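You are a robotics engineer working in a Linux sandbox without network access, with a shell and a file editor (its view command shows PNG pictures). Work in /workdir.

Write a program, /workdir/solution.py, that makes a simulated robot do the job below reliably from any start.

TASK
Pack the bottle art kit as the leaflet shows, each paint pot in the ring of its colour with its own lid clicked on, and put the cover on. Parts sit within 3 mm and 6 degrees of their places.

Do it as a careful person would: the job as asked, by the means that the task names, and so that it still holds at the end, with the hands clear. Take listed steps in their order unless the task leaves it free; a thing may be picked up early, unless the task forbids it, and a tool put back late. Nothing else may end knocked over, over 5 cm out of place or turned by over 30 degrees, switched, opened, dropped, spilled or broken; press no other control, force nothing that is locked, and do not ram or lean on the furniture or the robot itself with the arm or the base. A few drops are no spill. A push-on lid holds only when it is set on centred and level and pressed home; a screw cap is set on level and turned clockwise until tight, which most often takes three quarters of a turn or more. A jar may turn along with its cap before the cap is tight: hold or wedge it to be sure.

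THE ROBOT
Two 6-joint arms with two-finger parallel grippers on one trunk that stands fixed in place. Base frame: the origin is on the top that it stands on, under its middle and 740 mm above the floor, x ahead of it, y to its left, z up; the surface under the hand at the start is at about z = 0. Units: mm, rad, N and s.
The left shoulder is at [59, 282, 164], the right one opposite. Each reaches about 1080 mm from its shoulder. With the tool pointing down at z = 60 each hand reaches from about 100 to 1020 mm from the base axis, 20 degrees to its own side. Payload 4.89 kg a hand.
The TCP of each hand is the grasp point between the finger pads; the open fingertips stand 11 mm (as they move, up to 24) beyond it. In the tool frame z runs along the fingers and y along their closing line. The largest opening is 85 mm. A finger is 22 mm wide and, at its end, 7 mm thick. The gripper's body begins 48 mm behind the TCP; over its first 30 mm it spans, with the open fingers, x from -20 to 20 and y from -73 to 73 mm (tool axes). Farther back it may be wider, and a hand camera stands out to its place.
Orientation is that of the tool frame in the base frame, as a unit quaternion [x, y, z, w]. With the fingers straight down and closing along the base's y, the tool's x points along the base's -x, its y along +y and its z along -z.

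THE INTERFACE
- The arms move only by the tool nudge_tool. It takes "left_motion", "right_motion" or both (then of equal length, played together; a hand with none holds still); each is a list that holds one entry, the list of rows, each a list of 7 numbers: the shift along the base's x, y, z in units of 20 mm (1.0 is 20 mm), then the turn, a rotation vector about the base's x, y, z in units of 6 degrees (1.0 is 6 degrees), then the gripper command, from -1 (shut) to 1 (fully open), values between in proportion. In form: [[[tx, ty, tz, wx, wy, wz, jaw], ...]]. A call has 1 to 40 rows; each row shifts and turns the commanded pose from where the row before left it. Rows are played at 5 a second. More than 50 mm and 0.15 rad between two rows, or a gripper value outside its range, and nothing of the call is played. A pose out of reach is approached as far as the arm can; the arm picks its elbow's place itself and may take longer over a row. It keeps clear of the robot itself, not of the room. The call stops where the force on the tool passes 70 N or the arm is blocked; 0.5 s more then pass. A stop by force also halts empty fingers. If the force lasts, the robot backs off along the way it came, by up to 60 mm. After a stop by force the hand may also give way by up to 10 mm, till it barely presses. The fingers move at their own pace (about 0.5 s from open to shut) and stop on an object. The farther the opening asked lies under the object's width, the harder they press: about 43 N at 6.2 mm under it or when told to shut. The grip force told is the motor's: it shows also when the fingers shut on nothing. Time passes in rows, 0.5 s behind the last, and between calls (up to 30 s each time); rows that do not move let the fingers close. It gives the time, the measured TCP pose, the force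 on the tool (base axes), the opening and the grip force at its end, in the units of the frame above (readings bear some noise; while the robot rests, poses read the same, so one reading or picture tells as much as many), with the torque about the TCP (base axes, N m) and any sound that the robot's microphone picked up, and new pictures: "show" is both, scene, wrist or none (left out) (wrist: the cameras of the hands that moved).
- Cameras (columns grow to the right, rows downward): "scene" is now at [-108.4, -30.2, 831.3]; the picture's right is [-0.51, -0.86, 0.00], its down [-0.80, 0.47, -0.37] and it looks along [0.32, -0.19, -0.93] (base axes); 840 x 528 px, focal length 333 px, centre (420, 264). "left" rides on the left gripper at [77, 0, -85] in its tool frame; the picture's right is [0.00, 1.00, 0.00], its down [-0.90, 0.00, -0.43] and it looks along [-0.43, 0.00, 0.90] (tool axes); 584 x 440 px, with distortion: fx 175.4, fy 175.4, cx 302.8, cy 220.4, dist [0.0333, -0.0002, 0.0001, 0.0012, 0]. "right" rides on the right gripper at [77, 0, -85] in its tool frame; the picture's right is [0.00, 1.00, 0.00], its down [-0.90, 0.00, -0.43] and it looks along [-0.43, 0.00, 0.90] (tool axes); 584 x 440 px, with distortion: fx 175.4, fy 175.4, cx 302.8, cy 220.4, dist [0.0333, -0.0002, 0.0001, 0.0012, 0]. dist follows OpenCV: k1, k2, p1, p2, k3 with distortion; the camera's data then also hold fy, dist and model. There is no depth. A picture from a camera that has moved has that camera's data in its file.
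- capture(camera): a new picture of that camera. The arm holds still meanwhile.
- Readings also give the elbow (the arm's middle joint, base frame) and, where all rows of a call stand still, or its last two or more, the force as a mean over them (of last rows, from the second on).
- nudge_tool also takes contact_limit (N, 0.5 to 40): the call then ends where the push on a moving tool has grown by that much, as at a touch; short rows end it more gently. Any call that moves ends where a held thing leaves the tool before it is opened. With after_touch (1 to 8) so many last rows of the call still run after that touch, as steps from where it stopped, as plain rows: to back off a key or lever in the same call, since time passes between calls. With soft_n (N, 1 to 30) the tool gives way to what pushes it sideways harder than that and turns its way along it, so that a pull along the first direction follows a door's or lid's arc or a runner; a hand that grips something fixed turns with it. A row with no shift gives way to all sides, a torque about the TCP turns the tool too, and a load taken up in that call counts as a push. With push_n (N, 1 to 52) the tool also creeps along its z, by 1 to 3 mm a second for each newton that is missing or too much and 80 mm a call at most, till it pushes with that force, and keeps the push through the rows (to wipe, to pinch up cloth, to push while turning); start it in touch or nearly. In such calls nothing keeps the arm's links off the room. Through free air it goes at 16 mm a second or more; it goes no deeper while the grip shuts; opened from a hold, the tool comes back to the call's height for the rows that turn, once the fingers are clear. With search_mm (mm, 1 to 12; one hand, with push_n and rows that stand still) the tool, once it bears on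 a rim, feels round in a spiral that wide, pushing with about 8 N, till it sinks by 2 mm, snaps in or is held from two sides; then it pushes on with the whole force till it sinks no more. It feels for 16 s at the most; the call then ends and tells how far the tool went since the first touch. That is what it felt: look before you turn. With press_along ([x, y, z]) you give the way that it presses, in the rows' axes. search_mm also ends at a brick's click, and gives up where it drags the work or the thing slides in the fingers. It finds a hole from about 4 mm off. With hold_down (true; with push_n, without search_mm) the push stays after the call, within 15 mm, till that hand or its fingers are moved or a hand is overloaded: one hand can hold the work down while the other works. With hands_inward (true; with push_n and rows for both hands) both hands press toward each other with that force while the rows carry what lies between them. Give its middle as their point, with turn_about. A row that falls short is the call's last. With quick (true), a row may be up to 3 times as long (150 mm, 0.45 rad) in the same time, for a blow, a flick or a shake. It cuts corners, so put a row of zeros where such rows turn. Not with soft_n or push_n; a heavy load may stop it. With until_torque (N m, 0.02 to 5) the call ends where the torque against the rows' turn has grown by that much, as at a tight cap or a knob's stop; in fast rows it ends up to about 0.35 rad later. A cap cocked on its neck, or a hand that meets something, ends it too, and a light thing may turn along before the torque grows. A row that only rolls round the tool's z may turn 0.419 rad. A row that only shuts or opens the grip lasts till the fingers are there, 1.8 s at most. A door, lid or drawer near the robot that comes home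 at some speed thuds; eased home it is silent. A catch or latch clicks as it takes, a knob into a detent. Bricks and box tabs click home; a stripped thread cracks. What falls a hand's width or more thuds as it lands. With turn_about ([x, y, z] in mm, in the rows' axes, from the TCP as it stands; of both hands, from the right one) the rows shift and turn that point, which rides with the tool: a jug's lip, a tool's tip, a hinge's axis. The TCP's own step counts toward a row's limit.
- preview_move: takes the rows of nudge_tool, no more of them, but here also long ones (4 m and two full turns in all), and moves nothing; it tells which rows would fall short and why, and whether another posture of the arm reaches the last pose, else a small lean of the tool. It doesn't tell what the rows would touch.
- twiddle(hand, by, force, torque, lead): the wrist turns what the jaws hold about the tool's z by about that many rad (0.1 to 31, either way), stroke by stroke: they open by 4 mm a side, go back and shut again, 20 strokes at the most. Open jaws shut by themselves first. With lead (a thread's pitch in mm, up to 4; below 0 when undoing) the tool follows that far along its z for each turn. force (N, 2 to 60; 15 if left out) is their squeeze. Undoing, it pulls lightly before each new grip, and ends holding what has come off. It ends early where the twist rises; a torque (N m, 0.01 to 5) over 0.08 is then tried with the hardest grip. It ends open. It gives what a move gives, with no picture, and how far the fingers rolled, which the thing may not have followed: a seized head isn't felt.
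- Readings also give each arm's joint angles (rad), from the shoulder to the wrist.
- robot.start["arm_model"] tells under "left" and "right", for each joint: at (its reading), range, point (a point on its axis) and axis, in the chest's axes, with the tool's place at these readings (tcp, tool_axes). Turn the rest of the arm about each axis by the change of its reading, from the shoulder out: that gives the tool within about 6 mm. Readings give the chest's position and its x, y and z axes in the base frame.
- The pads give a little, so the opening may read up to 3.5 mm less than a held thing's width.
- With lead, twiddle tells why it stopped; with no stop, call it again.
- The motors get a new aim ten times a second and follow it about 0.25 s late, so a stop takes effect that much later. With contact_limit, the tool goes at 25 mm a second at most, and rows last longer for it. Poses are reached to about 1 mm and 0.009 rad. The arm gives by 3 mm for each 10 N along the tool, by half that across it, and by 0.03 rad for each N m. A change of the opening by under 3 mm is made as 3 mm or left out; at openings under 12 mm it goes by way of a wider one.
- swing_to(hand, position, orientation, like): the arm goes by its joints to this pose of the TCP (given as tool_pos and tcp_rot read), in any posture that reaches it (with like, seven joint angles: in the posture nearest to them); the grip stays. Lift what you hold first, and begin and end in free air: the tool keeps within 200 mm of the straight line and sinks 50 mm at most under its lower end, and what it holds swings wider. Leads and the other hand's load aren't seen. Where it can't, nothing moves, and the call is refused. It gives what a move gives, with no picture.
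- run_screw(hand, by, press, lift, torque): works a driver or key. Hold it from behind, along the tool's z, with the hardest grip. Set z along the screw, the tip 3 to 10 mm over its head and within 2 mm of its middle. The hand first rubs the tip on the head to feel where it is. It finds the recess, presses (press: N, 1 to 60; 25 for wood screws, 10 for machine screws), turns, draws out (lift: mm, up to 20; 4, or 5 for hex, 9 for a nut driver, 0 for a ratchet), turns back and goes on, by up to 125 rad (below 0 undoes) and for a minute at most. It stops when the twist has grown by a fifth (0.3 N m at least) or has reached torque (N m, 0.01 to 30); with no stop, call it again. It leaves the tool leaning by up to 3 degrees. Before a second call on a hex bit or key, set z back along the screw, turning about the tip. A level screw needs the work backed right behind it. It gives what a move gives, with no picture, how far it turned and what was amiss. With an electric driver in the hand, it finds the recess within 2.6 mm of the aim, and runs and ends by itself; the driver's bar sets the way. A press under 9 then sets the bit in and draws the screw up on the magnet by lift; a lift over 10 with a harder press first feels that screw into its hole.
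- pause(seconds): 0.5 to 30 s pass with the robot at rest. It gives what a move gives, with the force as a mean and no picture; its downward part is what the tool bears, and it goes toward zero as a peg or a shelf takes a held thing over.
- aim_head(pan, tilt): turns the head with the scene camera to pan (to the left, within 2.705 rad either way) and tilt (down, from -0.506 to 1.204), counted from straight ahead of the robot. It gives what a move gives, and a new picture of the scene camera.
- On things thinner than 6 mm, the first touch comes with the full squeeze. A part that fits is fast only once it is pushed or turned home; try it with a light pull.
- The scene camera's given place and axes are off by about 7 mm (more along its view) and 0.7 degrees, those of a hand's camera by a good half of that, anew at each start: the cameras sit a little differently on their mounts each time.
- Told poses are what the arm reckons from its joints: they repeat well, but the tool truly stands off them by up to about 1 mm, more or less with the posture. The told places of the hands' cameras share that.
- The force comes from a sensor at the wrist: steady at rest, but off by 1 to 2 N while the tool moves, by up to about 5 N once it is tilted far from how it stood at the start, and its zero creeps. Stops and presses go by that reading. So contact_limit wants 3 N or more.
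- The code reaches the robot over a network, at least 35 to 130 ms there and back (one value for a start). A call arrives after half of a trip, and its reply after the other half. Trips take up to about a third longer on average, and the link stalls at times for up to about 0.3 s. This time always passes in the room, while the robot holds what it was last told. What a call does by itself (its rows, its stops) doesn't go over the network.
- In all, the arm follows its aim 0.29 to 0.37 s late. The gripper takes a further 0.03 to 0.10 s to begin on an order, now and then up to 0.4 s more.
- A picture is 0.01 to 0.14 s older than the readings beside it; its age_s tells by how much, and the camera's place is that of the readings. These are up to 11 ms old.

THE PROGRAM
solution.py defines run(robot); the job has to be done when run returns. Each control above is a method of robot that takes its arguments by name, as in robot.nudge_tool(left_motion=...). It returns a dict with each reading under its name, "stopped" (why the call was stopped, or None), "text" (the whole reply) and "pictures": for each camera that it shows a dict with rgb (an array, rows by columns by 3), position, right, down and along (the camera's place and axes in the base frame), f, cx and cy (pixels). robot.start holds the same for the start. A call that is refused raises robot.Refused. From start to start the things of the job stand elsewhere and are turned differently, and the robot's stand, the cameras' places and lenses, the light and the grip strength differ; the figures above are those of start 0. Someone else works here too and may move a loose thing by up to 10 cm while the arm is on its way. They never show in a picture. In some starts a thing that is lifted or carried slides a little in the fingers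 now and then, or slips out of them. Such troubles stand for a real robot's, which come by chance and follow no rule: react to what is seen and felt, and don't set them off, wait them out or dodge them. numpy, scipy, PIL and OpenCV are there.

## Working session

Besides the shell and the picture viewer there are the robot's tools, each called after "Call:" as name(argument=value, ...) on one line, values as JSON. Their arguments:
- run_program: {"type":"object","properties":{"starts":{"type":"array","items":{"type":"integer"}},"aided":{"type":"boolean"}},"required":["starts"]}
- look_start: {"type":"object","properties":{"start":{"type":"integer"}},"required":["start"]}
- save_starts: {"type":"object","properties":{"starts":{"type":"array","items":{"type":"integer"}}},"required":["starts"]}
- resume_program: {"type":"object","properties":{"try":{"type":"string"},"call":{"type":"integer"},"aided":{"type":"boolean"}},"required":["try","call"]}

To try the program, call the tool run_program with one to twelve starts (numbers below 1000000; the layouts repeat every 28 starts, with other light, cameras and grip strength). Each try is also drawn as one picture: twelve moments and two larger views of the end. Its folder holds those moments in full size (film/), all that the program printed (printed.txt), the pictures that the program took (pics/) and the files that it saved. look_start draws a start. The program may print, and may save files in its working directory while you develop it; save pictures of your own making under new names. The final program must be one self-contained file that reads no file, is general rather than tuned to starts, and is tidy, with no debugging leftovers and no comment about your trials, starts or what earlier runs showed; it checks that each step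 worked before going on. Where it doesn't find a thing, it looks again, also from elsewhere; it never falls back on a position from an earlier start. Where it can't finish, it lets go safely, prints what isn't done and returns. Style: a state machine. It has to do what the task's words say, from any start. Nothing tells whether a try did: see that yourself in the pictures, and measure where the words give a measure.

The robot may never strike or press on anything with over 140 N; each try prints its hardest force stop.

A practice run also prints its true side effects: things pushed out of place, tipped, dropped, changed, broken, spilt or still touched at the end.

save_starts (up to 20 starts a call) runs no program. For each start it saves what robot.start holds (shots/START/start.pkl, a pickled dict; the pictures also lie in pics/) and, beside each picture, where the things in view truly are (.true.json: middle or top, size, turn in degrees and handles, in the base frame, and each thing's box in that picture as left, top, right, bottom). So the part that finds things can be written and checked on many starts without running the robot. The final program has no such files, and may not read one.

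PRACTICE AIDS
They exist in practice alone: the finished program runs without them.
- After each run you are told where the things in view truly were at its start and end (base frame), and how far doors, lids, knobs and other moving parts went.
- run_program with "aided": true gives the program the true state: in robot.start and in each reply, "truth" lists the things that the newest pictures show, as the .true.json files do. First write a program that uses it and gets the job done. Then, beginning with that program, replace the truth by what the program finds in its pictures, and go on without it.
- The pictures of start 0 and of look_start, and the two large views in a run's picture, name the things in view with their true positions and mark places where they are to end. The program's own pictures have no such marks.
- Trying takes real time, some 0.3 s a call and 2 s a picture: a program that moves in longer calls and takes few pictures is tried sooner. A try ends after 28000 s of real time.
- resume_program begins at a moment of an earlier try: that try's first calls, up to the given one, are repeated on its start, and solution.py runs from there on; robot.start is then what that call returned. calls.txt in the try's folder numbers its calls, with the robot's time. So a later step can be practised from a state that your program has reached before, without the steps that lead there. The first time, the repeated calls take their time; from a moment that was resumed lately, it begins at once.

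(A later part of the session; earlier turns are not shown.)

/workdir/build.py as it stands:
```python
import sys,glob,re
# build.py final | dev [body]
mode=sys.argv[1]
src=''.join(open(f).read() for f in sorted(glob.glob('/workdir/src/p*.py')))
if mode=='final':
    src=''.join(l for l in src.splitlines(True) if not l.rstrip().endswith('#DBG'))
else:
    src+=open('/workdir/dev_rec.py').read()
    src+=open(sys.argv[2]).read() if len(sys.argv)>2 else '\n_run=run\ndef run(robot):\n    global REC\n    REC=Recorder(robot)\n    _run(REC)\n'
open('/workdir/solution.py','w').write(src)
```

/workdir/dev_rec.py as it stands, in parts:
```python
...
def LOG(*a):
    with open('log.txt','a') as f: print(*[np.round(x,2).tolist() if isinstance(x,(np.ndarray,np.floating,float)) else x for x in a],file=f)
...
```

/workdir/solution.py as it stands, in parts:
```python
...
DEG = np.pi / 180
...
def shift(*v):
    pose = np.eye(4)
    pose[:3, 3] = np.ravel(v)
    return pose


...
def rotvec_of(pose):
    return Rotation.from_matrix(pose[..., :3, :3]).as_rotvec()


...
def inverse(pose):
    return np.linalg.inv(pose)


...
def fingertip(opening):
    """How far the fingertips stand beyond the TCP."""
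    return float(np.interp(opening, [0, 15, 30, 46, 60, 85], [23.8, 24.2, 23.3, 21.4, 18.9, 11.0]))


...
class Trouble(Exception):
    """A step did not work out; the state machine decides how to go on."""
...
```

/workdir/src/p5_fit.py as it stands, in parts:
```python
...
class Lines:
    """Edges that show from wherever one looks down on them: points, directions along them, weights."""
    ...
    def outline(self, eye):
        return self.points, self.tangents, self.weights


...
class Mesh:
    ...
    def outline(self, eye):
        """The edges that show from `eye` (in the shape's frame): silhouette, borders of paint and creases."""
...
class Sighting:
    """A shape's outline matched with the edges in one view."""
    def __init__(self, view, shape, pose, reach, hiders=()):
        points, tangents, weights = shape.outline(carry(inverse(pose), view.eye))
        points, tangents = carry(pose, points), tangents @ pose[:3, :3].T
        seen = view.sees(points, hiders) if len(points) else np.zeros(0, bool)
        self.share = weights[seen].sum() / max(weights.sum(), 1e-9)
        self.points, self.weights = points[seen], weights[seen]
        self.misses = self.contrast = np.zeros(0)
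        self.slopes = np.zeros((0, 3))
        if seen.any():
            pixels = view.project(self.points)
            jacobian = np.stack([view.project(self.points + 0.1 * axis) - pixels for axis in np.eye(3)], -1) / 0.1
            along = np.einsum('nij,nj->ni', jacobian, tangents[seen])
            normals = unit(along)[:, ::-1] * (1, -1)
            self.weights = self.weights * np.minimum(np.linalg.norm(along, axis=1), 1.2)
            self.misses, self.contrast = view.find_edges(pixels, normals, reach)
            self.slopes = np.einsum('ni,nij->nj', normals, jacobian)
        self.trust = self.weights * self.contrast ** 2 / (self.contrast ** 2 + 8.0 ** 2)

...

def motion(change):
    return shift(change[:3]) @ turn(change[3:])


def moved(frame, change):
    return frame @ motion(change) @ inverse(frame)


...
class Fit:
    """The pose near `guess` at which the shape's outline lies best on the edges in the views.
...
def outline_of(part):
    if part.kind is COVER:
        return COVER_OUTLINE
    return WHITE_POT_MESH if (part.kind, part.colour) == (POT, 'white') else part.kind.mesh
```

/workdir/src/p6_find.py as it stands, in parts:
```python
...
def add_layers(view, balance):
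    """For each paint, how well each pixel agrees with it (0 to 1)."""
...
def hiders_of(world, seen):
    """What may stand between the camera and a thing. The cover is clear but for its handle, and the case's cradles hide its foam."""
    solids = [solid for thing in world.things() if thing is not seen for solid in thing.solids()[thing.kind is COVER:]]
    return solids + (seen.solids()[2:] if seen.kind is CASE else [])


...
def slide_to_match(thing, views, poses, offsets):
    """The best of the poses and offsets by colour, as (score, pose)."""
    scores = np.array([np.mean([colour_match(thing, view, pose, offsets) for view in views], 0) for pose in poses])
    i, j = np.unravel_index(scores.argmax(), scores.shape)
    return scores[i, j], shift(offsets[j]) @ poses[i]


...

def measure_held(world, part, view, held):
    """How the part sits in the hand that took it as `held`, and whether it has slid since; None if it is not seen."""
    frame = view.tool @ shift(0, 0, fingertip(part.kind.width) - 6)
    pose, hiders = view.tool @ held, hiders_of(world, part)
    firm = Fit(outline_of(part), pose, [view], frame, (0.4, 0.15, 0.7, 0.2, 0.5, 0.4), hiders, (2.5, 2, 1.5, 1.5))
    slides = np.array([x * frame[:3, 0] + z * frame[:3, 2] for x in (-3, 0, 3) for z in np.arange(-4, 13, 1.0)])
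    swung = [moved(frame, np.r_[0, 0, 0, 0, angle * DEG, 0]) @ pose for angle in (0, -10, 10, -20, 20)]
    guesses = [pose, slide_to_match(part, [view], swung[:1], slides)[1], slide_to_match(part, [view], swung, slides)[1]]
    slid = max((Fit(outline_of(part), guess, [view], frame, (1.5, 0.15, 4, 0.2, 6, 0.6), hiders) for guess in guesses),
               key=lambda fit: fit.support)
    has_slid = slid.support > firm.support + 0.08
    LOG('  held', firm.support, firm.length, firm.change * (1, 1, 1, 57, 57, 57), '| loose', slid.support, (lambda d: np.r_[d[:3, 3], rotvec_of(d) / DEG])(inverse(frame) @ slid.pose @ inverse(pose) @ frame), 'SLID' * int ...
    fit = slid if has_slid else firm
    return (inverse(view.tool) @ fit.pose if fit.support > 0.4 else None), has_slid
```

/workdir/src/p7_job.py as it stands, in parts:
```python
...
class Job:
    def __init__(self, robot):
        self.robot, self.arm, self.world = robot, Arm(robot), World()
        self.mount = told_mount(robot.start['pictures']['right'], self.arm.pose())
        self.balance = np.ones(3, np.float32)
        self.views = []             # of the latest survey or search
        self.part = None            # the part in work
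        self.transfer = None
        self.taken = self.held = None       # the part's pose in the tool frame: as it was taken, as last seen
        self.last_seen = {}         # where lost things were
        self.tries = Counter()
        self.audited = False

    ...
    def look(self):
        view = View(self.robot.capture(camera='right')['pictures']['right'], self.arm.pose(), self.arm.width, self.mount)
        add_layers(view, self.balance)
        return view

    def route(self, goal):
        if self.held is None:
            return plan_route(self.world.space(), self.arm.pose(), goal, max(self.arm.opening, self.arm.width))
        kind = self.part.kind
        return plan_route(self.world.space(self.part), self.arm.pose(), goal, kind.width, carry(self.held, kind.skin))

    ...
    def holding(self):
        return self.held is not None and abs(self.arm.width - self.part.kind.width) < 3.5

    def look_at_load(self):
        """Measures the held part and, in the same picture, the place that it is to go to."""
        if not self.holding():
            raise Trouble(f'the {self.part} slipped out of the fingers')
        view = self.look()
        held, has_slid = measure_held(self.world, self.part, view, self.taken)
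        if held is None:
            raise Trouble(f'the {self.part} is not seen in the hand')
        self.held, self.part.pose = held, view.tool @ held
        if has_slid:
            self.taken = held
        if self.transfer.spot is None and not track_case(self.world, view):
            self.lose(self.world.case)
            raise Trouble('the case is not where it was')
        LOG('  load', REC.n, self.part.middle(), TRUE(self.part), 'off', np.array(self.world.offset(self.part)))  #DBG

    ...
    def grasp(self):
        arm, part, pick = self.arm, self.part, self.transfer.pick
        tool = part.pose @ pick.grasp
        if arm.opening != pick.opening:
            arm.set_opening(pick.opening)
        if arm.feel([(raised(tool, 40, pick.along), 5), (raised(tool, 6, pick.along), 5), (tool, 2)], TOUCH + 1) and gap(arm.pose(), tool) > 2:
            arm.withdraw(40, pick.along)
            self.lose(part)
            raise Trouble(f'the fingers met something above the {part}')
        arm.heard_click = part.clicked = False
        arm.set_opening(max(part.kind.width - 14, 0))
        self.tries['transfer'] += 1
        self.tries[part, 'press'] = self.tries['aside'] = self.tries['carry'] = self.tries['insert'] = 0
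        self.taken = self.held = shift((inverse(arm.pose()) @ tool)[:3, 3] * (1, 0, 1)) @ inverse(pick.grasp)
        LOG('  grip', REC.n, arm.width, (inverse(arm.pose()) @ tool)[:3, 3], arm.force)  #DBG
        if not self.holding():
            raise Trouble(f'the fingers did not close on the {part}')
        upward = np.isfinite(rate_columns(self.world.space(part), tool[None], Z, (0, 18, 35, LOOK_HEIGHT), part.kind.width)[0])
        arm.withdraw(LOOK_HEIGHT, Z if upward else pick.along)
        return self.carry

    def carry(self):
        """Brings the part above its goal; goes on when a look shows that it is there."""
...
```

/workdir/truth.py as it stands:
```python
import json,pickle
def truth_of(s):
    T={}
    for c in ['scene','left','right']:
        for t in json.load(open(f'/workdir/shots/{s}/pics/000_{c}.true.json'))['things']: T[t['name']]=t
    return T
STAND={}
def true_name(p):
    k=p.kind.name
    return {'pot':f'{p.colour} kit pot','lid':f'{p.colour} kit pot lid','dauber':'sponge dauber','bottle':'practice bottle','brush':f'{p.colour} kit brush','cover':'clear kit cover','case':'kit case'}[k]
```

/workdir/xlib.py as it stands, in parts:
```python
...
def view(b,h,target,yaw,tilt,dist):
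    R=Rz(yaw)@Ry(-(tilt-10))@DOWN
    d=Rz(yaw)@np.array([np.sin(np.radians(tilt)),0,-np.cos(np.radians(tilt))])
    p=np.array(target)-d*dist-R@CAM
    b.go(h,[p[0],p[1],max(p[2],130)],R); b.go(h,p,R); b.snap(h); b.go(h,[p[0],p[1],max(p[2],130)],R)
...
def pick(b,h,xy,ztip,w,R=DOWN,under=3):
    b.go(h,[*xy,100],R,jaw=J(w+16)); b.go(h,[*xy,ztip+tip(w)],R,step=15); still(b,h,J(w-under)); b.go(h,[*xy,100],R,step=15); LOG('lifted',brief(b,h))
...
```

View /workdir/runs/014_start9/film.png

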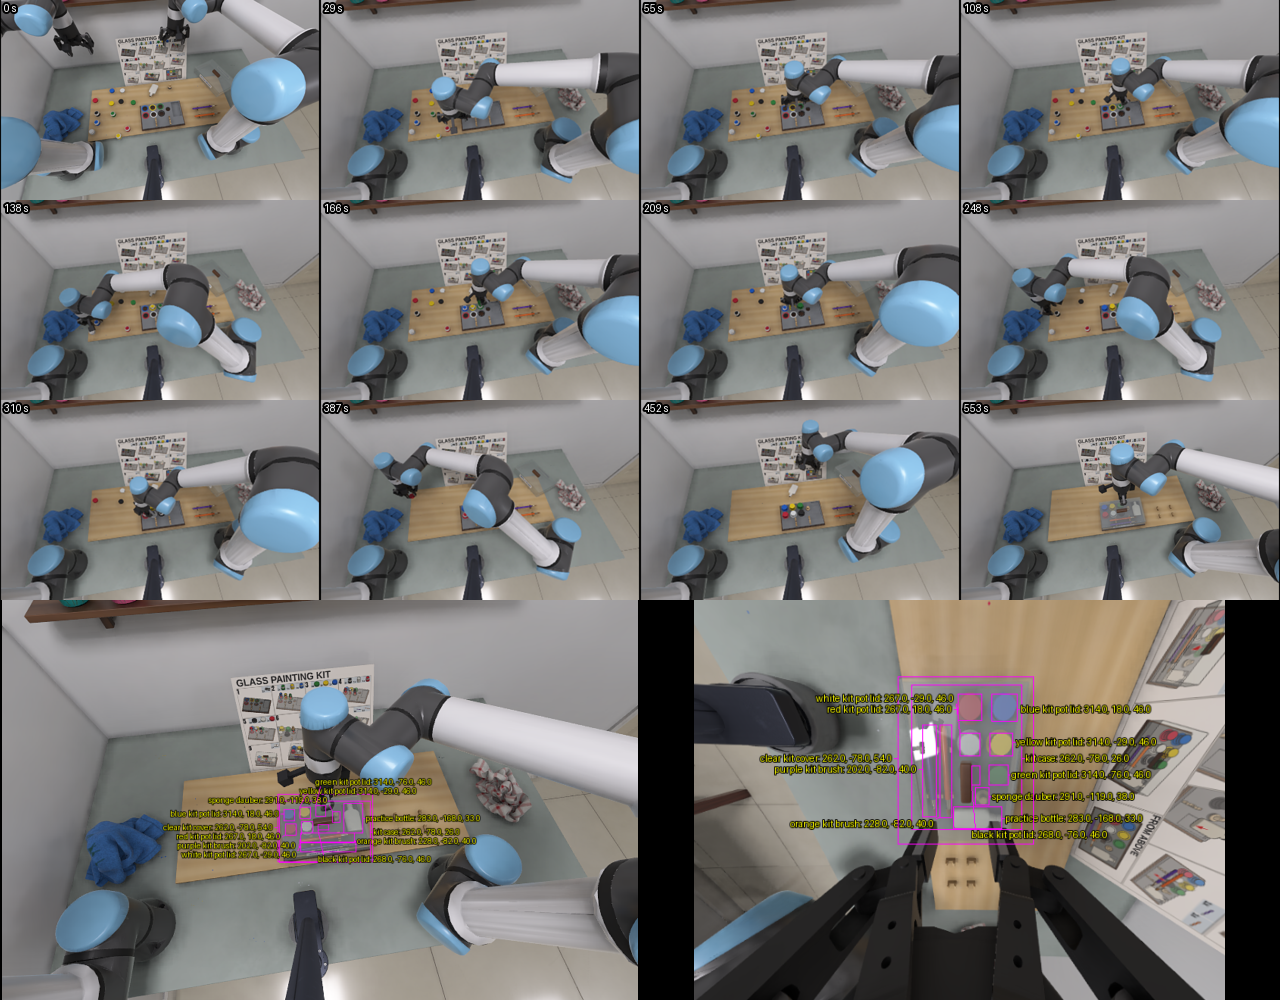

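```bash
cd /workdir && awk '/CHOOSE sponge/{p=1} p' runs/014_start9/log.txt | grep -v '^  case' | cut -c1-190
```

```text
CHOOSE sponge dauber 239 407 [167.15, -9.22, 0.22]
  plan sponge dauber cost 0.01 lean [0.0] open 32 spot None
  look 241 True 0.94 55.39 [-0.05, 0.42, 0.02] [452.12, -161.17, 29.81] T[452, -161, 29] y-39 t0
  grip 243 14.0 [0.24, 0.14, -0.18] [0.6, -0.4, 0.2]
  held 0.88 37.87 [-0.19, 0.04, -0.06, -0.03, -0.12, 0.0] | loose 0.95 [-0.8, 0.03, 0.93, -0.02, -0.06, 0.0] 
  load 246 [289.61, -120.1, 78.77] T[290, -120, 78] y127 t0 off [0.8, 40.49, 0.34]
  held 0.97 37.88 [-0.15, 0.02, -0.13, -0.01, -0.09, 0.0] | loose 0.99 [-0.35, 0.02, 0.14, -0.01, -0.19, 0.0] 
  load 248 [290.29, -120.23, 53.84] T[290, -120, 53] y126 t0 off [0.44, 15.81, 0.26]
  call 249 [290.8, -119.3, 65.7] F [1.0, 0.1, 0.1] w 14.0 stopped in row 14 (right hand): the force on the tool changed by as much as was asked; the []
  held 0.95 17.12 [-0.14, 0.01, -0.11, 0.0, -0.03, 0.0] | loose 0.96 [-0.41, 0.02, 0.23, 0.0, -0.91, 0.0] 
  load 250 [291.0, -119.24, 38.82] T[291, -119, 38] y127 t0 off [0.61, 0.9, 0.32]
  INSERT sponge dauber 0 drop 0.0 force [1.0, 0.1, 0.1] [0.61, 0.9, 0.32]
  check 253 True 1.0 38.61 [0.03, 0.49, 0.45, -0.21, 0.01, 0.0] [0.49, 0.45, 0.21] T[291, -119, 38] y127 t0 T[262, -78, 26] y-90 t0
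CHOOSE sponge dauber 253 432 [0.49, 0.45, 0.21]
CHOOSE white bottle 253 432 [197.73, -14.51, 150.06]
  plan white bottle cost 0.27 lean [0.0] open 63 spot None
  look 255 True 0.97 117.13 [0.17, 0.74, 0.18] [440.46, -46.3, 18.99] T[441, -47, 19] y60 t0
  grip 257 45.2 [0.1, -0.18, 0.09] [0.8, 0.4, 0.1]
  call 258 [443.8, -48.3, 87.8] F [1.2, 0.2, -0.9] w 30.8 stopped in row 4 (right hand): the held thing left the tool; the commanded pose is now the []
SETBACK 259 the white bottle slipped out of the fingers
LOST white bottle
found white bottle 0.93 0.93 [437.76, -44.57, 18.74] tilt 0.0 False T[438, -45, 19] y60 t0
CHOOSE white bottle 268 452 [197.26, -14.57, 149.98]
  plan white bottle cost 0.06 lean [0.0] open 63 spot None
  look 270 True 0.97 116.29 [-0.25, -0.05, 0.19] [437.51, -44.61, 18.93] T[438, -45, 19] y60 t0
  grip 272 45.2 [0.16, 0.0, 0.05] [0.5, 0.4, 0.4]
  held 0.89 109.43 [0.05, 0.09, -0.89, -0.01, -0.37, 0.04] | loose 0.9 [0.55, 0.13, -1.94, 0.01, 0.49, 0.19] 
  load 275 [283.26, -168.42, 73.91] T[282, -168, 73] y-90 t0 off [0.66, 41.23, 0.5]
  held 0.91 109.44 [0.07, 0.09, -0.9, -0.01, -0.39, 0.0] | loose 0.9 [0.16, 0.1, -1.03, -0.01, -0.49, 0.01] 
  load 277 [283.18, -167.29, 42.82] T[282, -167, 42] y-90 t0 off [0.54, 10.2, 0.41]
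  held 0.9 109.42 [0.04, 0.08, -0.85, -0.01, -0.39, 0.02] | loose 0.88 [0.1, 0.08, -0.87, -0.01, -0.63, 0.02] 
  load 279 [283.99, -167.68, 36.41] T[283, -168, 35] y-90 t1 off [0.73, 3.66, 0.45]
  INSERT white bottle 0 drop 3.2 force [0.4, 0.1, -0.7] [0.73, 3.66, 0.45]
  check 282 True 0.96 110.66 [0.73, 0.88, 0.91, -0.14, -0.1, -0.21] [1.14, 0.91, 0.28] T[283, -168, 33] y-90 t0 T[262, -78, 26] y-90 t0
CHOOSE white bottle 282 478 [1.14, 0.91, 0.28]
CHOOSE purple brush 282 478 [274.61, -16.72, 0.28]
  plan purple brush cost 1.51 lean [14.84] open 28 spot None
  look 284 True 0.84 104.33 [0.26, 0.14, 0.05] [272.82, -348.05, 24.13] T[272, -347, 24] y-90 t9
  grip 286 10.0 [0.59, 0.14, 0.26] [-0.7, 0.2, 0.9]
  held 0.93 65.65 [-0.21, 0.11, -0.37, -0.0, -0.16, -0.2] | loose 0.97 [-1.88, 0.12, 2.85, 0.0, -2.24, -0.12] 
  load 289 [202.18, -82.58, 80.83] T[203, -82, 81] y-90 t7 off [0.21, 39.61, 0.5]
  held 0.84 65.67 [-0.18, 0.05, -0.54, -0.0, -0.15, -0.04] | loose 0.84 [-0.02, 0.08, -1.11, -0.0, -0.08, -0.02] 
  load 291 [202.97, -81.97, 52.44] T[203, -81, 52] y-90 t7 off [0.5, 11.42, 0.46]
  call 292 [202.8, -77.2, 57.9] F [0.9, 0.3, -0.2] w 9.6 stopped in row 12 (right hand): the force on the tool changed by as much as was asked; the []
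  held 0.93 50.12 [-0.19, 0.03, -0.51, -0.0, -0.12, 0.05] | loose 0.93 [-0.04, 0.06, -1.09, -0.0, -0.03, 0.06] 
  load 293 [202.63, -82.6, 40.07] T[203, -82, 40] y-90 t6 off [0.41, -0.98, 0.3]
  INSERT purple brush 0 drop 0.0 force [0.9, 0.3, -0.2] [0.41, -0.98, 0.3]
  check 296 True 0.84 97.83 [0.55, 0.31, -0.18, -0.0, -0.37, -0.19] [0.64, -0.18, 0.41] T[202, -82, 40] y-90 t9 T[262, -78, 26] y-90 t0
CHOOSE purple brush 296 501 [0.64, -0.18, 0.41]
CHOOSE orange brush 296 501 [265.79, -17.05, 0.21]
  plan orange brush cost 1.9 lean [14.98] open 28 spot None
  look 298 True 0.96 117.26 [0.46, 0.02, 0.23] [222.65, -348.24, 24.15] T[222, -347, 24] y-90 t9
  grip 300 10.0 [-0.35, 0.91, 0.24] [1.0, 0.1, -0.8]
  held 1.0 81.33 [-0.04, 0.09, -0.14, 0.0, -0.22, -0.01] | loose 1.0 [-0.02, 0.07, 0.43, 0.0, -1.56, -0.11] 
  load 303 [228.4, -81.99, 81.25] T[228, -82, 81] y-90 t5 off [0.58, 40.28, 0.2]
  held 1.0 81.32 [-0.03, 0.13, -0.37, 0.0, -0.09, 0.11] | loose 1.0 [-0.02, 0.13, -0.65, 0.0, -0.01, 0.12] 
  load 305 [229.33, -82.58, 52.27] T[229, -82, 52] y-90 t5 off [0.61, 11.69, 0.07]
  call 306 [228.0, -77.3, 57.9] F [1.2, 0.2, -0.3] w 9.6 stopped in row 12 (right hand): the force on the tool changed by as much as was asked; the []
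  held 1.0 70.98 [-0.01, 0.1, -0.32, 0.0, -0.14, 0.15] | loose 1.0 [0.02, 0.1, -0.48, 0.0, -0.38, 0.15] 
  load 307 [228.18, -82.53, 39.89] T[228, -82, 40] y-90 t6 off [0.43, -0.7, 0.36]
  INSERT orange brush 0 drop 0.0 force [1.2, 0.2, -0.3] [0.43, -0.7, 0.36]
  check 310 True 1.0 112.71 [-0.31, -0.63, -0.19, 0.0, 0.13, -0.09] [0.7, -0.19, 0.16] T[228, -82, 40] y-90 t9 T[262, -78, 26] y-90 t0
CHOOSE orange brush 310 525 [0.7, -0.19, 0.16]
CHOOSE clear cover 310 525 [450.98, -10.71, 67.8]
  audit green lid 0.77 118.58 [0.48, 0.2, -0.45, 0.07, 0.05, 0.0]
  audit yellow lid 0.72 55.57 [-0.02, 0.19, -0.19, 0.11, -0.1, 0.0]
  audit blue lid 0.91 63.58 [-0.09, -0.32, 0.34, -0.04, -0.14, -0.0]
  audit black lid 0.73 111.33 [0.38, 0.41, 0.3, 0.25, -0.14, 0.0]
  audit white lid 0.95 53.38 [-0.31, -0.15, -1.02, 0.03, -0.07, -0.0]
  audit red lid 0.83 59.02 [0.18, -0.4, 0.89, 0.24, -0.04, -0.0]
  audit sponge dauber 0.97 68.46 [-0.1, -0.11, 0.01, -0.07, -0.04, 0.0]
  audit white bottle 0.98 182.25 [-0.34, -0.67, -0.76, 0.03, 0.18, 0.26]
  audit purple brush 0.97 191.19 [-0.37, -0.65, 0.17, 0.0, 0.61, 0.37]
  audit orange brush 0.97 186.73 [0.27, 0.26, 0.23, -0.0, 0.44, 0.25]
CHOOSE green lid 314 528 [0.8, -0.7, 0.06]
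CHOOSE yellow lid 314 528 [0.48, -0.18, 0.22]
CHOOSE blue lid 314 528 [0.44, 0.94, 0.31]
CHOOSE black lid 314 528 [0.47, -0.65, 0.35]
CHOOSE white lid 314 528 [0.63, -1.51, 0.09]
CHOOSE red lid 314 528 [0.31, 1.19, 0.32]
CHOOSE sponge dauber 314 528 [0.39, 0.46, 0.28]
CHOOSE white bottle 314 528 [0.45, 0.15, 0.15]
CHOOSE purple brush 314 528 [0.39, -0.0, 0.31]
CHOOSE orange brush 314 528 [0.38, 0.04, 0.6]
CHOOSE clear cover 314 528 [451.01, -15.7, 67.69]
  plan clear cover cost 0.31 lean [2.65] open 34 spot None
  look 316 True 0.97 104.18 [0.26, -0.04, -0.73] [479.93, -473.15, 42.19] T[480, -473, 42] y-158 t3
  grip 318 16.0 [-1.61, 1.17, 0.03] [0.6, 0.5, -0.1]
  held 0.94 79.22 [-0.15, 0.06, -0.13, 0.01, 0.27, -0.14] | loose 0.91 [-0.29, 0.06, -0.0, 0.0, 0.44, -0.16] 
  load 321 [261.36, -77.29, 94.75] T[261, -77, 95] y-90 t0 off [1.72, 40.25, 1.04]
  held 0.91 79.22 [-0.17, 0.06, -0.12, 0.0, 0.26, -0.08] | loose 0.92 [-0.31, 0.05, -0.02, -0.0, 0.42, -0.11] 
  load 323 [263.49, -77.94, 70.05] T[263, -78, 70] y-90 t0 off [0.96, 15.84, 0.38]
  call 324 [262.6, -75.9, 100.6] F [1.2, 0.8, -3.0] w 16.0 stopped in row 15 (right hand): the force on the tool changed by as much as was asked; the []
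  held 0.92 77.55 [-0.13, 0.06, -0.11, -0.06, 0.2, -0.03] | loose 0.91 [-0.23, 0.07, -0.05, -0.06, 0.31, -0.04] 
  load 325 [262.44, -77.93, 54.55] T[262, -78, 54] y-90 t0 off [0.34, 0.53, 0.4]
  INSERT clear cover 0 drop 0.0 force [1.2, 0.8, -3.0] [0.34, 0.53, 0.4]
  check 328 True 0.95 103.09 [-0.33, -0.35, 0.47, 0.01, -0.19, 0.28] [0.48, 0.47, 0.35] T[262, -78, 54] y-90 t0 T[262, -78, 26] y-90 t0
CHOOSE clear cover 328 552 [0.48, 0.47, 0.35]
```

```bash
cd /workdir && grep -E 'INSERT|SETBACK|LOST|push|heard|plan ' runs/014_start16/log.txt | cut -c1-150; ls runs/014_start9 runs/014_start9/film; cat start0/pics/000_scene.json | head -c 1500; ls start0 start0/pics
```

```text
  plan green pot cost 0.01 lean [0.0] open 46 spot None
  INSERT green pot 0 drop 1.79 force [0.1, 0.1, -0.5] [0.16, 1.6, 0.28]
  plan yellow pot cost 0.11 lean [0.0] open 46 spot None
  INSERT yellow pot 0 drop 0.53 force [0.2, -0.1, -0.2] [1.62, 0.81, 5.18]
  plan blue pot cost 0.02 lean [0.0] open 46 spot None
  INSERT blue pot 0 drop 2.05 force [-0.3, 0.0, 0.4] [0.14, 1.85, 0.27]
  plan green lid cost 0.03 lean [0.0] open 49 spot None
  INSERT green lid 0 drop 0.0 force [-0.4, -0.2, 0.6] [0.37, 0.44, 0.19]
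  call 97 [313.6, -76.6, 74.6] F [-3.2, -2.6, 18.8] w 0.0  ['heard: snap']
  push 18 [-3.2, -2.6, 18.8] [0.41, 0.27, -1.41]
  plan yellow lid cost 0.25 lean [0.0] open 49 spot None
  INSERT yellow lid 0 drop 0.0 force [0.2, -0.1, 1.4] [1.13, -10.14, 11.48]
  call 116 [314.4, -28.9, 74.3] F [-2.6, -1.1, 16.8] w 0.0  ['heard: snap']
  push 18 [-2.6, -1.1, 16.8] [0.62, 0.67, -1.45]
  plan blue lid cost 0.0 lean [0.0] open 49 spot None
  INSERT blue lid 0 drop 0.0 force [0.0, -0.8, 0.7] [1.51, 1.83, 0.93]
  push 18 [-2.2, -2.4, 18.0] [1.01, 0.52, -0.7]
  call 136 [314.1, 17.8, 74.1] F [-3.0, -4.8, 32.5] w 0.0  ['heard: snap']
  push 32 [-3.0, -4.8, 32.5] [0.91, 1.02, -1.8]
  plan black pot cost 0.0 lean [0.0] open 46 spot None
  INSERT black pot 0 drop 2.36 force [0.5, 0.2, 0.2] [0.4, 2.12, 0.36]
  plan white pot cost 0.01 lean [0.0] open 46 spot None
  INSERT white pot 0 drop 1.58 force [0.2, 0.3, -0.2] [0.19, 1.67, 0.35]
  plan red pot cost 0.02 lean [0.0] open 46 spot None
  INSERT red pot 0 drop 0.0 force [-0.2, 0.6, 0.2] [0.5, 8.49, 0.25]
  INSERT red pot 1 drop 0.0 force [-0.2, 1.4, 0.0] [0.38, 8.42, 0.28]
  INSERT red pot 2 drop 0.0 force [-1.5, 1.4, 1.3] [0.57, 8.76, 0.21]
  INSERT red pot 3 drop 0.0 force [0.0, -0.1, -0.3] [0.89, 7.77, 0.33]
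  INSERT red pot 4 drop 0.0 force [0.1, 0.7, -0.6] [0.93, 7.75, 0.2]
  INSERT red pot 5 drop 0.0 force [-0.2, 0.3, 0.5] [1.05, 9.01, 0.19]
  INSERT red pot 6 drop 0.0 force [0.2, 0.0, 0.4] [1.41, 9.38, 0.24]
  INSERT red pot 7 drop 0.0 force [0.1, 0.2, -0.1] [1.66, -1.48, 0.47]
  plan black lid cost 10.35 lean [18.41] open 49 spot None
  INSERT black lid 0 drop 0.0 force [-0.1, 0.4, 0.4] [0.38, 0.42, 0.06]
  call 225 [267.8, -76.4, 74.4] F [-1.8, -0.6, 18.5] w 0.0  ['heard: snap']
  push 18 [-1.8, -0.6, 18.5] [0.34, 0.75, -1.05]
  plan white lid cost 0.02 lean [0.0] open 49 spot None
  INSERT white lid 0 drop 0.0 force [0.7, 0.3, 0.6] [2.95, -3.28, 3.75]
  call 244 [267.7, -29.5, 74.6] F [-2.0, -2.8, 16.9] w 0.0  ['heard: snap']
  push 18 [-2.0, -2.8, 16.9] [0.29, 0.5, -1.1]
  plan red lid cost 0.01 lean [0.0] open 49 spot None
  INSERT red lid 0 drop 0.0 force [0.4, 0.5, 0.8] [0.64, 0.37, 0.05]
  push 18 [-1.3, -0.4, 17.4] [0.16, 0.96, -0.39]
  call 264 [268.2, 18.6, 74.0] F [-4.1, -3.4, 33.3] w 0.0  ['heard: snap']
  push 32 [-4.1, -3.4, 33.3] [0.46, 1.56, -1.79]
  plan sponge dauber cost 0.01 lean [0.0] open 32 spot None
  INSERT sponge dauber 0 drop 0.0 force [0.6, 0.5, 0.7] [0.49, 0.65, 0.18]
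  plan white bottle cost 0.89 lean [0.0] open 63 spot None
  INSERT white bottle 0 drop 2.26 force [0.3, 0.1, 0.0] [0.36, 2.25, 0.51]
  plan purple brush cost 1.52 lean [14.91] open 28 spot None
  INSERT purple brush 0 drop 0.0 force [0.2, -0.1, 0.5] [1.71, 2.96, 2.19]
  plan orange brush cost 1.9 lean [14.95] open 28 spot None
  INSERT orange brush 0 drop 0.0 force [0.3, -0.1, 0.9] [0.37, -0.61, 0.07]
  plan clear cover cost 0.14 lean [0.0] open 34 spot None
  INSERT clear cover 0 drop 0.0 force [0.2, 0.0, -2.2] [0.23, 0.54, 0.42]
runs/014_start9:
calls.txt
film
film.png
log.txt
pics
printed.txt
rec.pkl
solution.py

runs/014_start9/film:
00_0s.png
01_29s.png
02_55s.png
03_108s.png
04_138s.png
05_166s.png
06_209s.png
07_248s.png
08_310s.png
09_387s.png
10_452s.png
11_553s.png
{"position": [-108.4, -30.2, 831.3], "right": [-0.5057, -0.8627, 0.0], "down": [-0.8004, 0.4691, -0.3732], "along": [0.3219, -0.1887, -0.9278], "f": 333.0, "cx": 420.0, "cy": 264.0, "age_s": 0.023}start0:
pics

start0/pics:
000_left.json
000_left.png
000_right.json
000_right.png
000_scene.json
000_scene.png
```

```bash
cd /workdir && awk '/CHOOSE red pot/{p=1} /CHOOSE black lid/{p=0} p' runs/014_start16/log.txt | cut -c1-190 | head -60
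```

```text
CHOOSE red pot 167 295 [177.11, -18.1, 0.19]
  plan red pot cost 0.02 lean [0.0] open 46 spot None
  look 169 True 0.86 95.14 [0.15, 0.33, -0.02] [107.04, 91.98, 15.05] T[107, 92, 15] y-153 t0
  grip 171 28.0 [-0.78, 0.03, 0.53] [0.0, 0.1, 0.7]
  held 0.89 87.28 [-0.2, 0.06, -0.21, 0.01, -0.17, -0.01] | loose 0.83 [-0.12, 0.06, -0.6, 0.02, -1.1, -0.01] 
  case 0.98 295.35 [0.17, -0.07, -0.31, 0.18, -0.1, -0.13]
  load 174 [266.99, 17.05, 73.35] T[267, 17, 74] y131 t0 off [0.46, 40.39, 0.11]
  held 0.6 88.33 [-0.1, 0.03, -0.04, 0.03, 0.15, -0.0] | loose 0.83 [-1.61, 0.05, 1.74, 0.01, -0.84, -0.04] SLID
  case 0.98 268.04 [-0.15, 0.02, 0.15, -0.18, 0.07, 0.03]
  load 176 [265.88, 18.28, 47.1] T[267, 17, 49] y131 t0 off [2.11, 13.89, 0.61]
  call 177 [268.4, 15.6, 64.0] F [-0.2, 0.6, 0.2] w 28.0 stopped in row 14 (right hand): the force on the tool changed by as much as was asked; the []
  held 0.81 79.79 [0.05, 0.03, -0.05, 0.01, 0.03, -0.01] | loose 0.79 [0.27, 0.03, -0.33, 0.01, 0.27, -0.02] 
  case 0.98 261.74 [-0.02, -0.29, 0.19, 0.01, -0.04, -0.0]
  load 178 [266.88, 16.95, 41.83] T[268, 16, 44] y131 t1 off [0.5, 8.49, 0.25]
  INSERT red pot 0 drop 0.0 force [-0.2, 0.6, 0.2] [0.5, 8.49, 0.25]
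  held 0.84 89.02 [0.08, 0.02, -0.07, 0.01, -0.02, -0.0] | loose 0.86 [-0.35, 0.02, 0.58, 0.01, 0.08, -0.03] 
  case 0.98 271.41 [0.35, 0.08, -0.11, -0.08, 0.06, -0.01]
  load 180 [267.91, 16.04, 49.26] T[269, 15, 51] y131 t1 off [0.85, 15.93, 0.25]
  call 181 [268.4, 15.8, 63.4] F [-0.2, 1.4, 0.0] w 28.0 stopped in row 11 (right hand): the force on the tool changed by as much as was asked; the []
  held 0.84 79.79 [0.06, 0.02, -0.08, 0.02, 0.08, -0.01] | loose 0.83 [0.32, 0.02, -0.4, 0.02, 0.53, -0.01] 
  case 0.98 262.2 [-0.48, -0.14, -0.53, -0.01, 0.03, 0.02]
  load 182 [266.95, 17.38, 41.27] T[268, 16, 44] y130 t1 off [0.38, 8.42, 0.28]
  INSERT red pot 1 drop 0.0 force [-0.2, 1.4, 0.0] [0.38, 8.42, 0.28]
  held 0.84 89.02 [0.07, 0.02, -0.07, 0.01, -0.02, -0.0] | loose 0.85 [-0.36, 0.02, 0.55, 0.01, 0.11, -0.02] 
  case 0.98 269.14 [0.13, 0.38, 0.43, 0.04, -0.0, -0.02]
  load 184 [267.98, 16.85, 49.26] T[269, 16, 51] y131 t1 off [0.37, 15.98, 0.3]
  call 185 [269.3, 16.0, 63.9] F [-1.5, 1.4, 1.3] w 28.0 stopped in row 10 (right hand): the force on the tool changed by as much as was asked; the []
  held 0.79 79.79 [0.06, 0.03, -0.07, 0.01, 0.05, -0.01] | loose 0.78 [0.31, 0.03, -0.39, 0.01, 0.36, -0.02] 
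  case 0.99 261.69 [0.13, -0.35, -0.26, 0.03, -0.02, 0.0]
  load 186 [267.76, 17.4, 41.76] T[269, 17, 44] y131 t1 off [0.57, 8.76, 0.21]
  INSERT red pot 2 drop 0.0 force [-1.5, 1.4, 1.3] [0.57, 8.76, 0.21]
  held 0.83 89.02 [0.07, 0.03, -0.06, 0.01, -0.02, -0.01] | loose 0.86 [-0.37, 0.03, 0.59, 0.01, 0.1, -0.04] 
  case 0.98 272.41 [0.05, 0.04, 0.13, 0.0, -0.02, -0.01]
  load 188 [267.49, 16.44, 48.54] T[269, 16, 51] y131 t1 off [0.5, 15.45, 0.27]
  call 189 [268.5, 16.2, 63.1] F [0.0, -0.1, -0.3] w 28.0 stopped in row 11 (right hand): the force on the tool changed by as much as was asked; the []
  held 0.84 79.78 [0.05, 0.04, -0.05, 0.01, 0.05, -0.01] | loose 0.81 [0.3, 0.03, -0.38, 0.0, 0.4, -0.02] 
  case 0.98 261.51 [0.1, 0.16, 0.15, 0.01, -0.06, -0.03]
  load 190 [267.15, 17.63, 40.92] T[268, 17, 43] y131 t1 off [0.89, 7.77, 0.33]
  INSERT red pot 3 drop 0.0 force [0.0, -0.1, -0.3] [0.89, 7.77, 0.33]
  held 0.85 89.03 [0.06, 0.02, -0.09, 0.02, -0.0, -0.0] | loose 0.84 [-0.35, 0.02, 0.51, 0.02, 0.18, -0.02] 
  case 0.99 271.83 [-0.11, -0.07, 0.01, 0.01, 0.05, 0.0]
  load 192 [267.72, 16.73, 49.18] T[269, 16, 51] y131 t1 off [0.29, 15.92, 0.26]
  call 193 [268.2, 15.9, 63.2] F [0.1, 0.7, -0.6] w 28.0 stopped in row 11 (right hand): the force on the tool changed by as much as was asked; the []
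  held 0.83 79.78 [0.04, 0.03, -0.05, 0.01, 0.04, -0.01] | loose 0.83 [0.21, 0.03, -0.26, 0.01, 0.31, -0.02] 
  case 0.98 261.51 [0.05, 0.09, 0.03, -0.04, -0.01, 0.02]
  load 194 [266.74, 17.29, 41.03] T[268, 17, 43] y131 t1 off [0.93, 7.75, 0.2]
  INSERT red pot 4 drop 0.0 force [0.1, 0.7, -0.6] [0.93, 7.75, 0.2]
  held 0.86 89.02 [0.06, 0.01, -0.03, 0.01, -0.02, -0.0] | loose 0.86 [-0.35, 0.02, 0.57, 0.01, 0.08, -0.02] 
  case 0.98 273.75 [-0.03, -0.08, 0.11, 0.02, -0.1, -0.0]
  load 196 [267.18, 15.93, 49.61] T[268, 15, 52] y131 t1 off [1.07, 16.38, 0.21]
  call 197 [269.6, 16.2, 64.4] F [-0.2, 0.3, 0.5] w 28.0 stopped in row 12 (right hand): the force on the tool changed by as much as was asked; the []
  held 0.78 79.79 [0.05, 0.03, -0.1, 0.01, 0.07, -0.01] | loose 0.78 [-0.42, 0.02, 0.55, 0.01, 0.25, -0.03] 
  case 0.98 262.48 [-0.05, -0.17, -0.21, -0.06, 0.16, -0.01]
  load 198 [268.06, 17.75, 42.29] T[269, 17, 44] y131 t1 off [1.05, 9.01, 0.19]
  INSERT red pot 5 drop 0.0 force [-0.2, 0.3, 0.5] [1.05, 9.01, 0.19]
  held 0.81 89.02 [0.06, 0.02, -0.08, 0.01, 0.01, -0.0] | loose 0.87 [0.77, 0.02, -1.27, 0.01, -0.5, -0.01] 
  case 0.99 268.65 [-0.11, 0.44, -0.02, 0.02, -0.03, 0.03]
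  load 200 [268.03, 16.94, 49.27] T[269, 16, 51] y131 t1 off [0.31, 16.07, 0.22]
  call 201 [270.1, 14.5, 65.2] F [0.2, 0.0, 0.4] w 28.0 stopped in row 10 (right hand): the force on the tool changed by as much as was asked; the []
  held 0.82 80.48 [0.05, 0.02, -0.03, 0.01, 0.03, -0.0] | loose 0.8 [1.46, 0.02, -1.5, -0.0, 3.46, -0.01] 
```

View /workdir/start0/pics/000_scene.png

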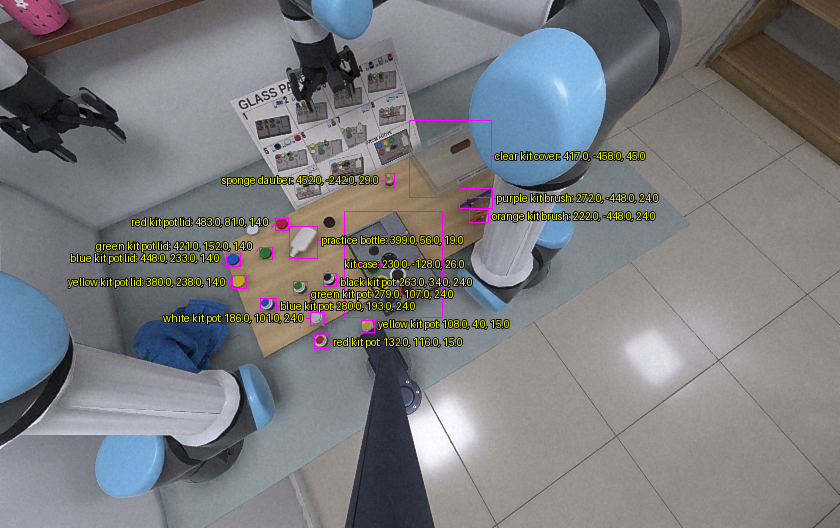

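Call:
look_start(start=9)

```text
clock: 0.0
left_tool_pos: [490.9, 271.4, 339.4]
left_tcp_rot: [0.0, 1.0, 0.0, 0.0]
left_ft_force: [0.0, 0.0, 0.0]
left_wrist_torque: [0.0, 0.0, 0.0]
left_gripper_width: 85.2
left_finger_force: 0.0
left_joint angles: [0.033, -0.133, 0.0, 1.714, 1.581, 1.571, 0.033]
left_elbow: [4.1, 415.0, 585.1]
right_tool_pos: [531.9, -178.9, 304.2]
right_tcp_rot: [0.0, 1.0, 0.0, 0.0]
right_ft_force: [0.0, 0.0, 0.0]
right_wrist_torque: [0.0, 0.0, 0.0]
right_gripper_width: 85.2
right_finger_force: 0.1
right_joint angles: [0.216, 0.054, 0.0, 1.625, 1.679, 1.571, 0.216]
right_elbow: [81.0, -408.0, 588.1]
chest position: [-0.0, 0.1, 163.9]
chest axes: [[1.0, 0.0, 0.0], [0.0, 1.0, 0.0], [0.0, 0.0, 1.0]]
head pan, tilt: [-0.14, 1.068]
pictures: runs/015_start9/pics/000_scene.png, runs/015_start9/pics/000_right.png, runs/015_start9/pics/000_left.png
```

```bash
cd /workdir && cat devlib.py rec.py | head -120
```

```text
import glob,os
for f in sorted(glob.glob('/workdir/src/p*.py')): exec(compile(open(f).read(),f,'exec'))
from rec import load,shots,sheet
from truth import true_name
np.set_printoptions(precision=2,suppress=True,linewidth=200)
RUNS=sorted(os.path.basename(r) for r in glob.glob('/workdir/runs/01[12]_*'))
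def tool_of(rd): return shift(rd['right_tool_pos'])@turn(Rotation.from_quat(rd['right_tcp_rot']).as_rotvec())
_r=load('011_start0')[0][2]; TOLD=told_mount(_r['pictures']['right'],tool_of(_r))
def views_of(S,mount=TOLD): return [View(p,tool_of(rd),rd['right_gripper_width'],mount) for p,rd,_,_ in S]
def true_pose(p,t):
    R=turn(t['yaw']*DEG*Z)
    if p.kind is BRUSH: R=R@turn(90*DEG*Y)
    elif p.kind is BOTTLE: R=turn((t['yaw']+90)*DEG*Z)
    elif t['tilt']: R=turn((1 if p.kind is LID else -1)*t['tilt']*DEG*Y)@(R if not p.kind.round else np.eye(4))
    mid=p.kind.middle if p.kind is not CASE else np.array([0,0,17-FOAM_TOP])
    return shift(t['centre'])@R@shift(-mid)
def true_world(S):
    T={}
    for s in S[::-1]:
        for t in s[2].get('truth',[]): T[t['name']]=t
    w=World()
    for p in [w.case]+w.parts:
        if true_name(p) in T: p.pose=true_pose(p,T[true_name(p)])
    return w
def overlay(view,items,centre,half=45,k=4):
    c=np.round(view.project(np.array(centre,float))).astype(int); x0,y0=c-half
    im=cv2.warpAffine(view.image[:,:,::-1].copy(),np.array([[k,0,-x0*k],[0,k,-y0*k]],float),(2*half*k,2*half*k),flags=cv2.INTER_CUBIC).clip(0,255).astype(np.uint8)
    for shape,pose,*h in items:
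        s=Sighting(view,shape,pose,1.5,*h)
        for p,m,c in zip(view.project(s.points),s.misses,s.contrast):
            cv2.circle(im,tuple(np.round((p-(x0,y0))*k).astype(int)),1,(0,255,0) if abs(m)<.7 and c>3.5 else (255,0,255),-1)
    return im
VERB=False
def LOG(*a):
    if VERB: print(*[np.round(x,2) if isinstance(x,(np.ndarray,np.floating,float)) else x for x in a])
import pickle
def setup(run,n=12,layers=True):
    S=shots(load(run)); tw=true_world(S[:12]); m,c,board,bal=pickle.load(open(f'/workdir/cal/{run}.pkl','rb'))
    V=views_of(S[:n],m)
    for v in V*layers: add_layers(v,bal)
    w=World(); w.board=tw.board=board; w.case.pose=c
    return S,tw,V,w,m,bal

class REC: n=0; clock=0
def TRUE(p): return ''
import pickle,cv2,numpy as np,sys,glob
def load(run):
    out=[]
    with open(glob.glob(f'/workdir/runs/{run}/rec.pkl')[0],'rb') as f:
        while True:
            try: out.append(pickle.load(f))
            except EOFError: return out
def shots(R):
    """(picture, reading, reply, call index)"""
    out=[]; last=R[0][2]
    for i,(n,kw,r) in enumerate(R[1:],1):
        if 'right_tool_pos' in r: last=r
        if r.get('pictures') and 'right' in r['pictures']: out.append((r['pictures']['right'],last,r,i))
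    return out
def sheet(ims,cols,out='/workdir/pics/a.png'):
    ims=list(ims)
    while len(ims)%cols: ims.append(ims[0]*0)
    cv2.imwrite(out,np.vstack([np.hstack(ims[i:i+cols]) for i in range(0,len(ims),cols)]))
if __name__=='__main__':
    S=shots(load(sys.argv[1])); ims=[]; rows=int(sys.argv[3]) if len(sys.argv)>3 else 300
    for i in eval(sys.argv[2]):
        im=S[i][0]['rgb'][:rows,:,::-1].copy(); cv2.putText(im,f'{i} c{S[i][3]}',(5,rows-8),0,.6,(0,0,255),2); ims.append(im)
    sheet(ims,3)
```

```bash
cd /workdir && python3 - <<'E'
import re
p='src/p5_fit.py'; s=open(p).read()
s=s.replace("""        self.points, self.weights = points[seen], weights[seen]
""","""        self.points, self.tangents, self.weights = points[seen], tangents[seen], weights[seen]
""").replace("jacobian, tangents[seen])","jacobian, self.tangents)")
s=s.replace('''def motion(change):''','''def traced(view, shape, pose, hiders):
    """The shape's outline as this view shows it: laid on the edges, and without those that do not show."""
    seen = Sighting(view, shape, pose, 1.5, hiders)
    clear = (seen.contrast > 6) & (np.abs(seen.misses) < 1.3)
    points = seen.points + seen.slopes * (seen.misses / np.maximum((seen.slopes ** 2).sum(1), 1e-6))[:, None]
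    return Lines(carry(inverse(pose), points[clear]), seen.tangents[clear] @ pose[:3, :3], seen.weights[clear])


def motion(change):''')
open(p,'w').write(s)
p='src/p6_find.py'; s=open(p).read()
i=s.index('def measure_held(')
s=s[:i]+'''class Hold:
    """How a part sits in the hand: its pose in the tool frame, and its outline as the camera saw it there."""

    def __init__(self, world, part, view, guess):
        self.world, self.part = world, part
        self.pads = shift(0, 0, fingertip(part.kind.width) - 6)
        hiders = hiders_of(world, part)
        fit = Fit(outline_of(part), view.tool @ guess, [view], view.tool @ self.pads, (0.5, 0.15, 0.35, 0.2, 0.4, 0.4), hiders, (2.5, 2, 1.5, 1.5))
        self.pose = inverse(view.tool) @ fit.pose
        self.outline = traced(view, outline_of(part), fit.pose, hiders)
        LOG('  hold', fit.support, fit.length, fit.change * (1, 1, 1, 57, 57, 57), len(self.outline.points))  #DBG

    def measure(self, view):
        """Follows the part if it has slid or swung between the pads; tells whether the view shows it."""
        part, frame, pose = self.part, view.tool @ self.pads, view.tool @ self.pose
        hiders = hiders_of(self.world, part)
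        firm = Fit(self.outline, pose, [view], frame, (0.1, 0.1, 0.1, 0.1, 0.1, 0.1), hiders, (1.5, 1.5))
        slides = np.array([x * frame[:3, 0] + z * frame[:3, 2] for x in (-3, 0, 3) for z in np.arange(-4, 13, 1.0)])
        swung = [moved(frame, np.r_[0, 0, 0, 0, angle * DEG, 0]) @ pose for angle in (0, -10, 10, -20, 20)]
        guesses = [pose, slide_to_match(part, [view], swung[:1], slides)[1], slide_to_match(part, [view], swung, slides)[1]]
        fits = [Fit(self.outline, guess, [view], frame, (0.5, 0.15, 4, 0.2, 5, 0.6), hiders) for guess in guesses]
        slid = max(fits, key=lambda fit: fit.support + 0.05 * (fit is fits[0]))
        has_slid = slid.support > firm.support + 0.12
        LOG('  held', firm.support, firm.length, '| loose', slid.support, (lambda d: np.r_[d[:3, 3], rotvec_of(d) / DEG])(inverse(frame) @ slid.pose @ inverse(pose) @ frame), 'SLID' * int(has_slid))  #DBG
        if has_slid:
            self.pose = inverse(view.tool) @ slid.pose
        return max(firm.support, slid.support) > 0.4
'''
open(p,'w').write(s)
p='src/p7_job.py'; s=open(p).read()
s=s.replace("""        self.taken = self.held = None       # the part's pose in the tool frame: as it was taken, as last seen
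""","""        self.hold = None            # of the part in the hand
""")
s=s.replace("""        add_layers(view, self.balance)
        return view

    def route""","""        add_layers(view, self.balance)
        DUMP(self)  #DBG
        return view

    def route""")
s=s.replace("""        held, has_slid = measure_held(self.world, self.part, view, self.taken)
        if held is None:
            raise Trouble(f'the {self.part} is not seen in the hand')
        self.held, self.part.pose = held, view.tool @ held
        if has_slid:
            self.taken = held
""","""        if not self.hold.measure(view):
            raise Trouble(f'the {self.part} is not seen in the hand')
        self.part.pose = view.tool @ self.hold.pose
""")
s=s.replace("""        self.taken = self.held = shift((inverse(arm.pose()) @ tool)[:3, 3] * (1, 0, 1)) @ inverse(pick.grasp)
""","""        guess = shift((inverse(arm.pose()) @ tool)[:3, 3] * (1, 0, 1)) @ inverse(pick.grasp)
        self.hold = Hold(self.world, part, self.look(), guess)
""")
s=s.replace("self.held is None","self.hold is None").replace("self.held is not None","self.hold is not None").replace("self.held = None","self.hold = None").replace("self.held","self.hold.pose")
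open(p,'w').write(s)
open('dev_rec.py','a').write('''def DUMP(j):
    w=j.world
    d=dict(n=REC.n,mount=j.mount,bal=j.balance,board=w.board,case=w.case.pose,parts=[(p.pose,p.packed) for p in w.parts],racks=[(r.pose,r.half) for r in w.racks],
           part=None if j.part is None else w.parts.index(j.part),held=None if j.hold is None else j.hold.pose,state=__import__('sys')._getframe(2).f_code.co_name,
           grasp=j.transfer.pick.grasp if j.transfer is not None and j.transfer.pick is not None else None)
    with open('dump.pkl','ab') as o: _pk.dump(d,o)
''')
E
grep -n "hold" src/p7_job.py | head -50; python3 build.py dev; python3 -c "import ast;ast.parse(open('solution.py').read())"
```

```text
23:        self.hold = None            # of the part in the hand
41:        if self.hold is None:
44:        return plan_route(self.world.space(self.part), self.arm.pose(), goal, kind.width, carry(self.hold.pose, kind.skin))
51:                self.arm.follow(legs, 40 if self.hold is None else 28)
72:    def holding(self):
73:        return self.hold is not None and abs(self.arm.width - self.part.kind.width) < 3.5
77:        if not self.holding():
80:        if not self.hold.measure(view):
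82:        self.part.pose = view.tool @ self.hold.pose
275:        self.hold = Hold(self.world, part, self.look(), guess)
277:        if not self.holding():
285:        if not self.holding():
290:        tools = [raised(tool, ABOVE_PLACE, up) for _, tool, _ in transfer.places(self.hold.pose, near)[:6]]
294:        ways = transfer.places(self.hold.pose, self.arm.pose())
301:        ways = self.transfer.places(self.hold.pose, self.arm.pose())
335:        if gap(self.arm.pose(), tool) > 4 or not self.holding():
341:        pose, up = arm.pose() @ self.hold.pose, transfer.surface()[:3, 2]
343:        self.hold = None
405:        if self.hold is not None and not self.holding():
406:            self.part.pose = arm.pose() @ self.hold.pose
408:            self.hold = None
410:        load = None if self.hold is None else carry(self.hold.pose, self.part.kind.skin)
413:        if self.hold is None:
419:        self.part.pose = arm.pose() @ self.hold.pose
422:            if self.transfer.places(self.hold.pose):
430:        self.part.pose = arm.pose() @ self.hold.pose
432:        self.hold = None
439:        if self.holding():
441:        self.hold = None
```

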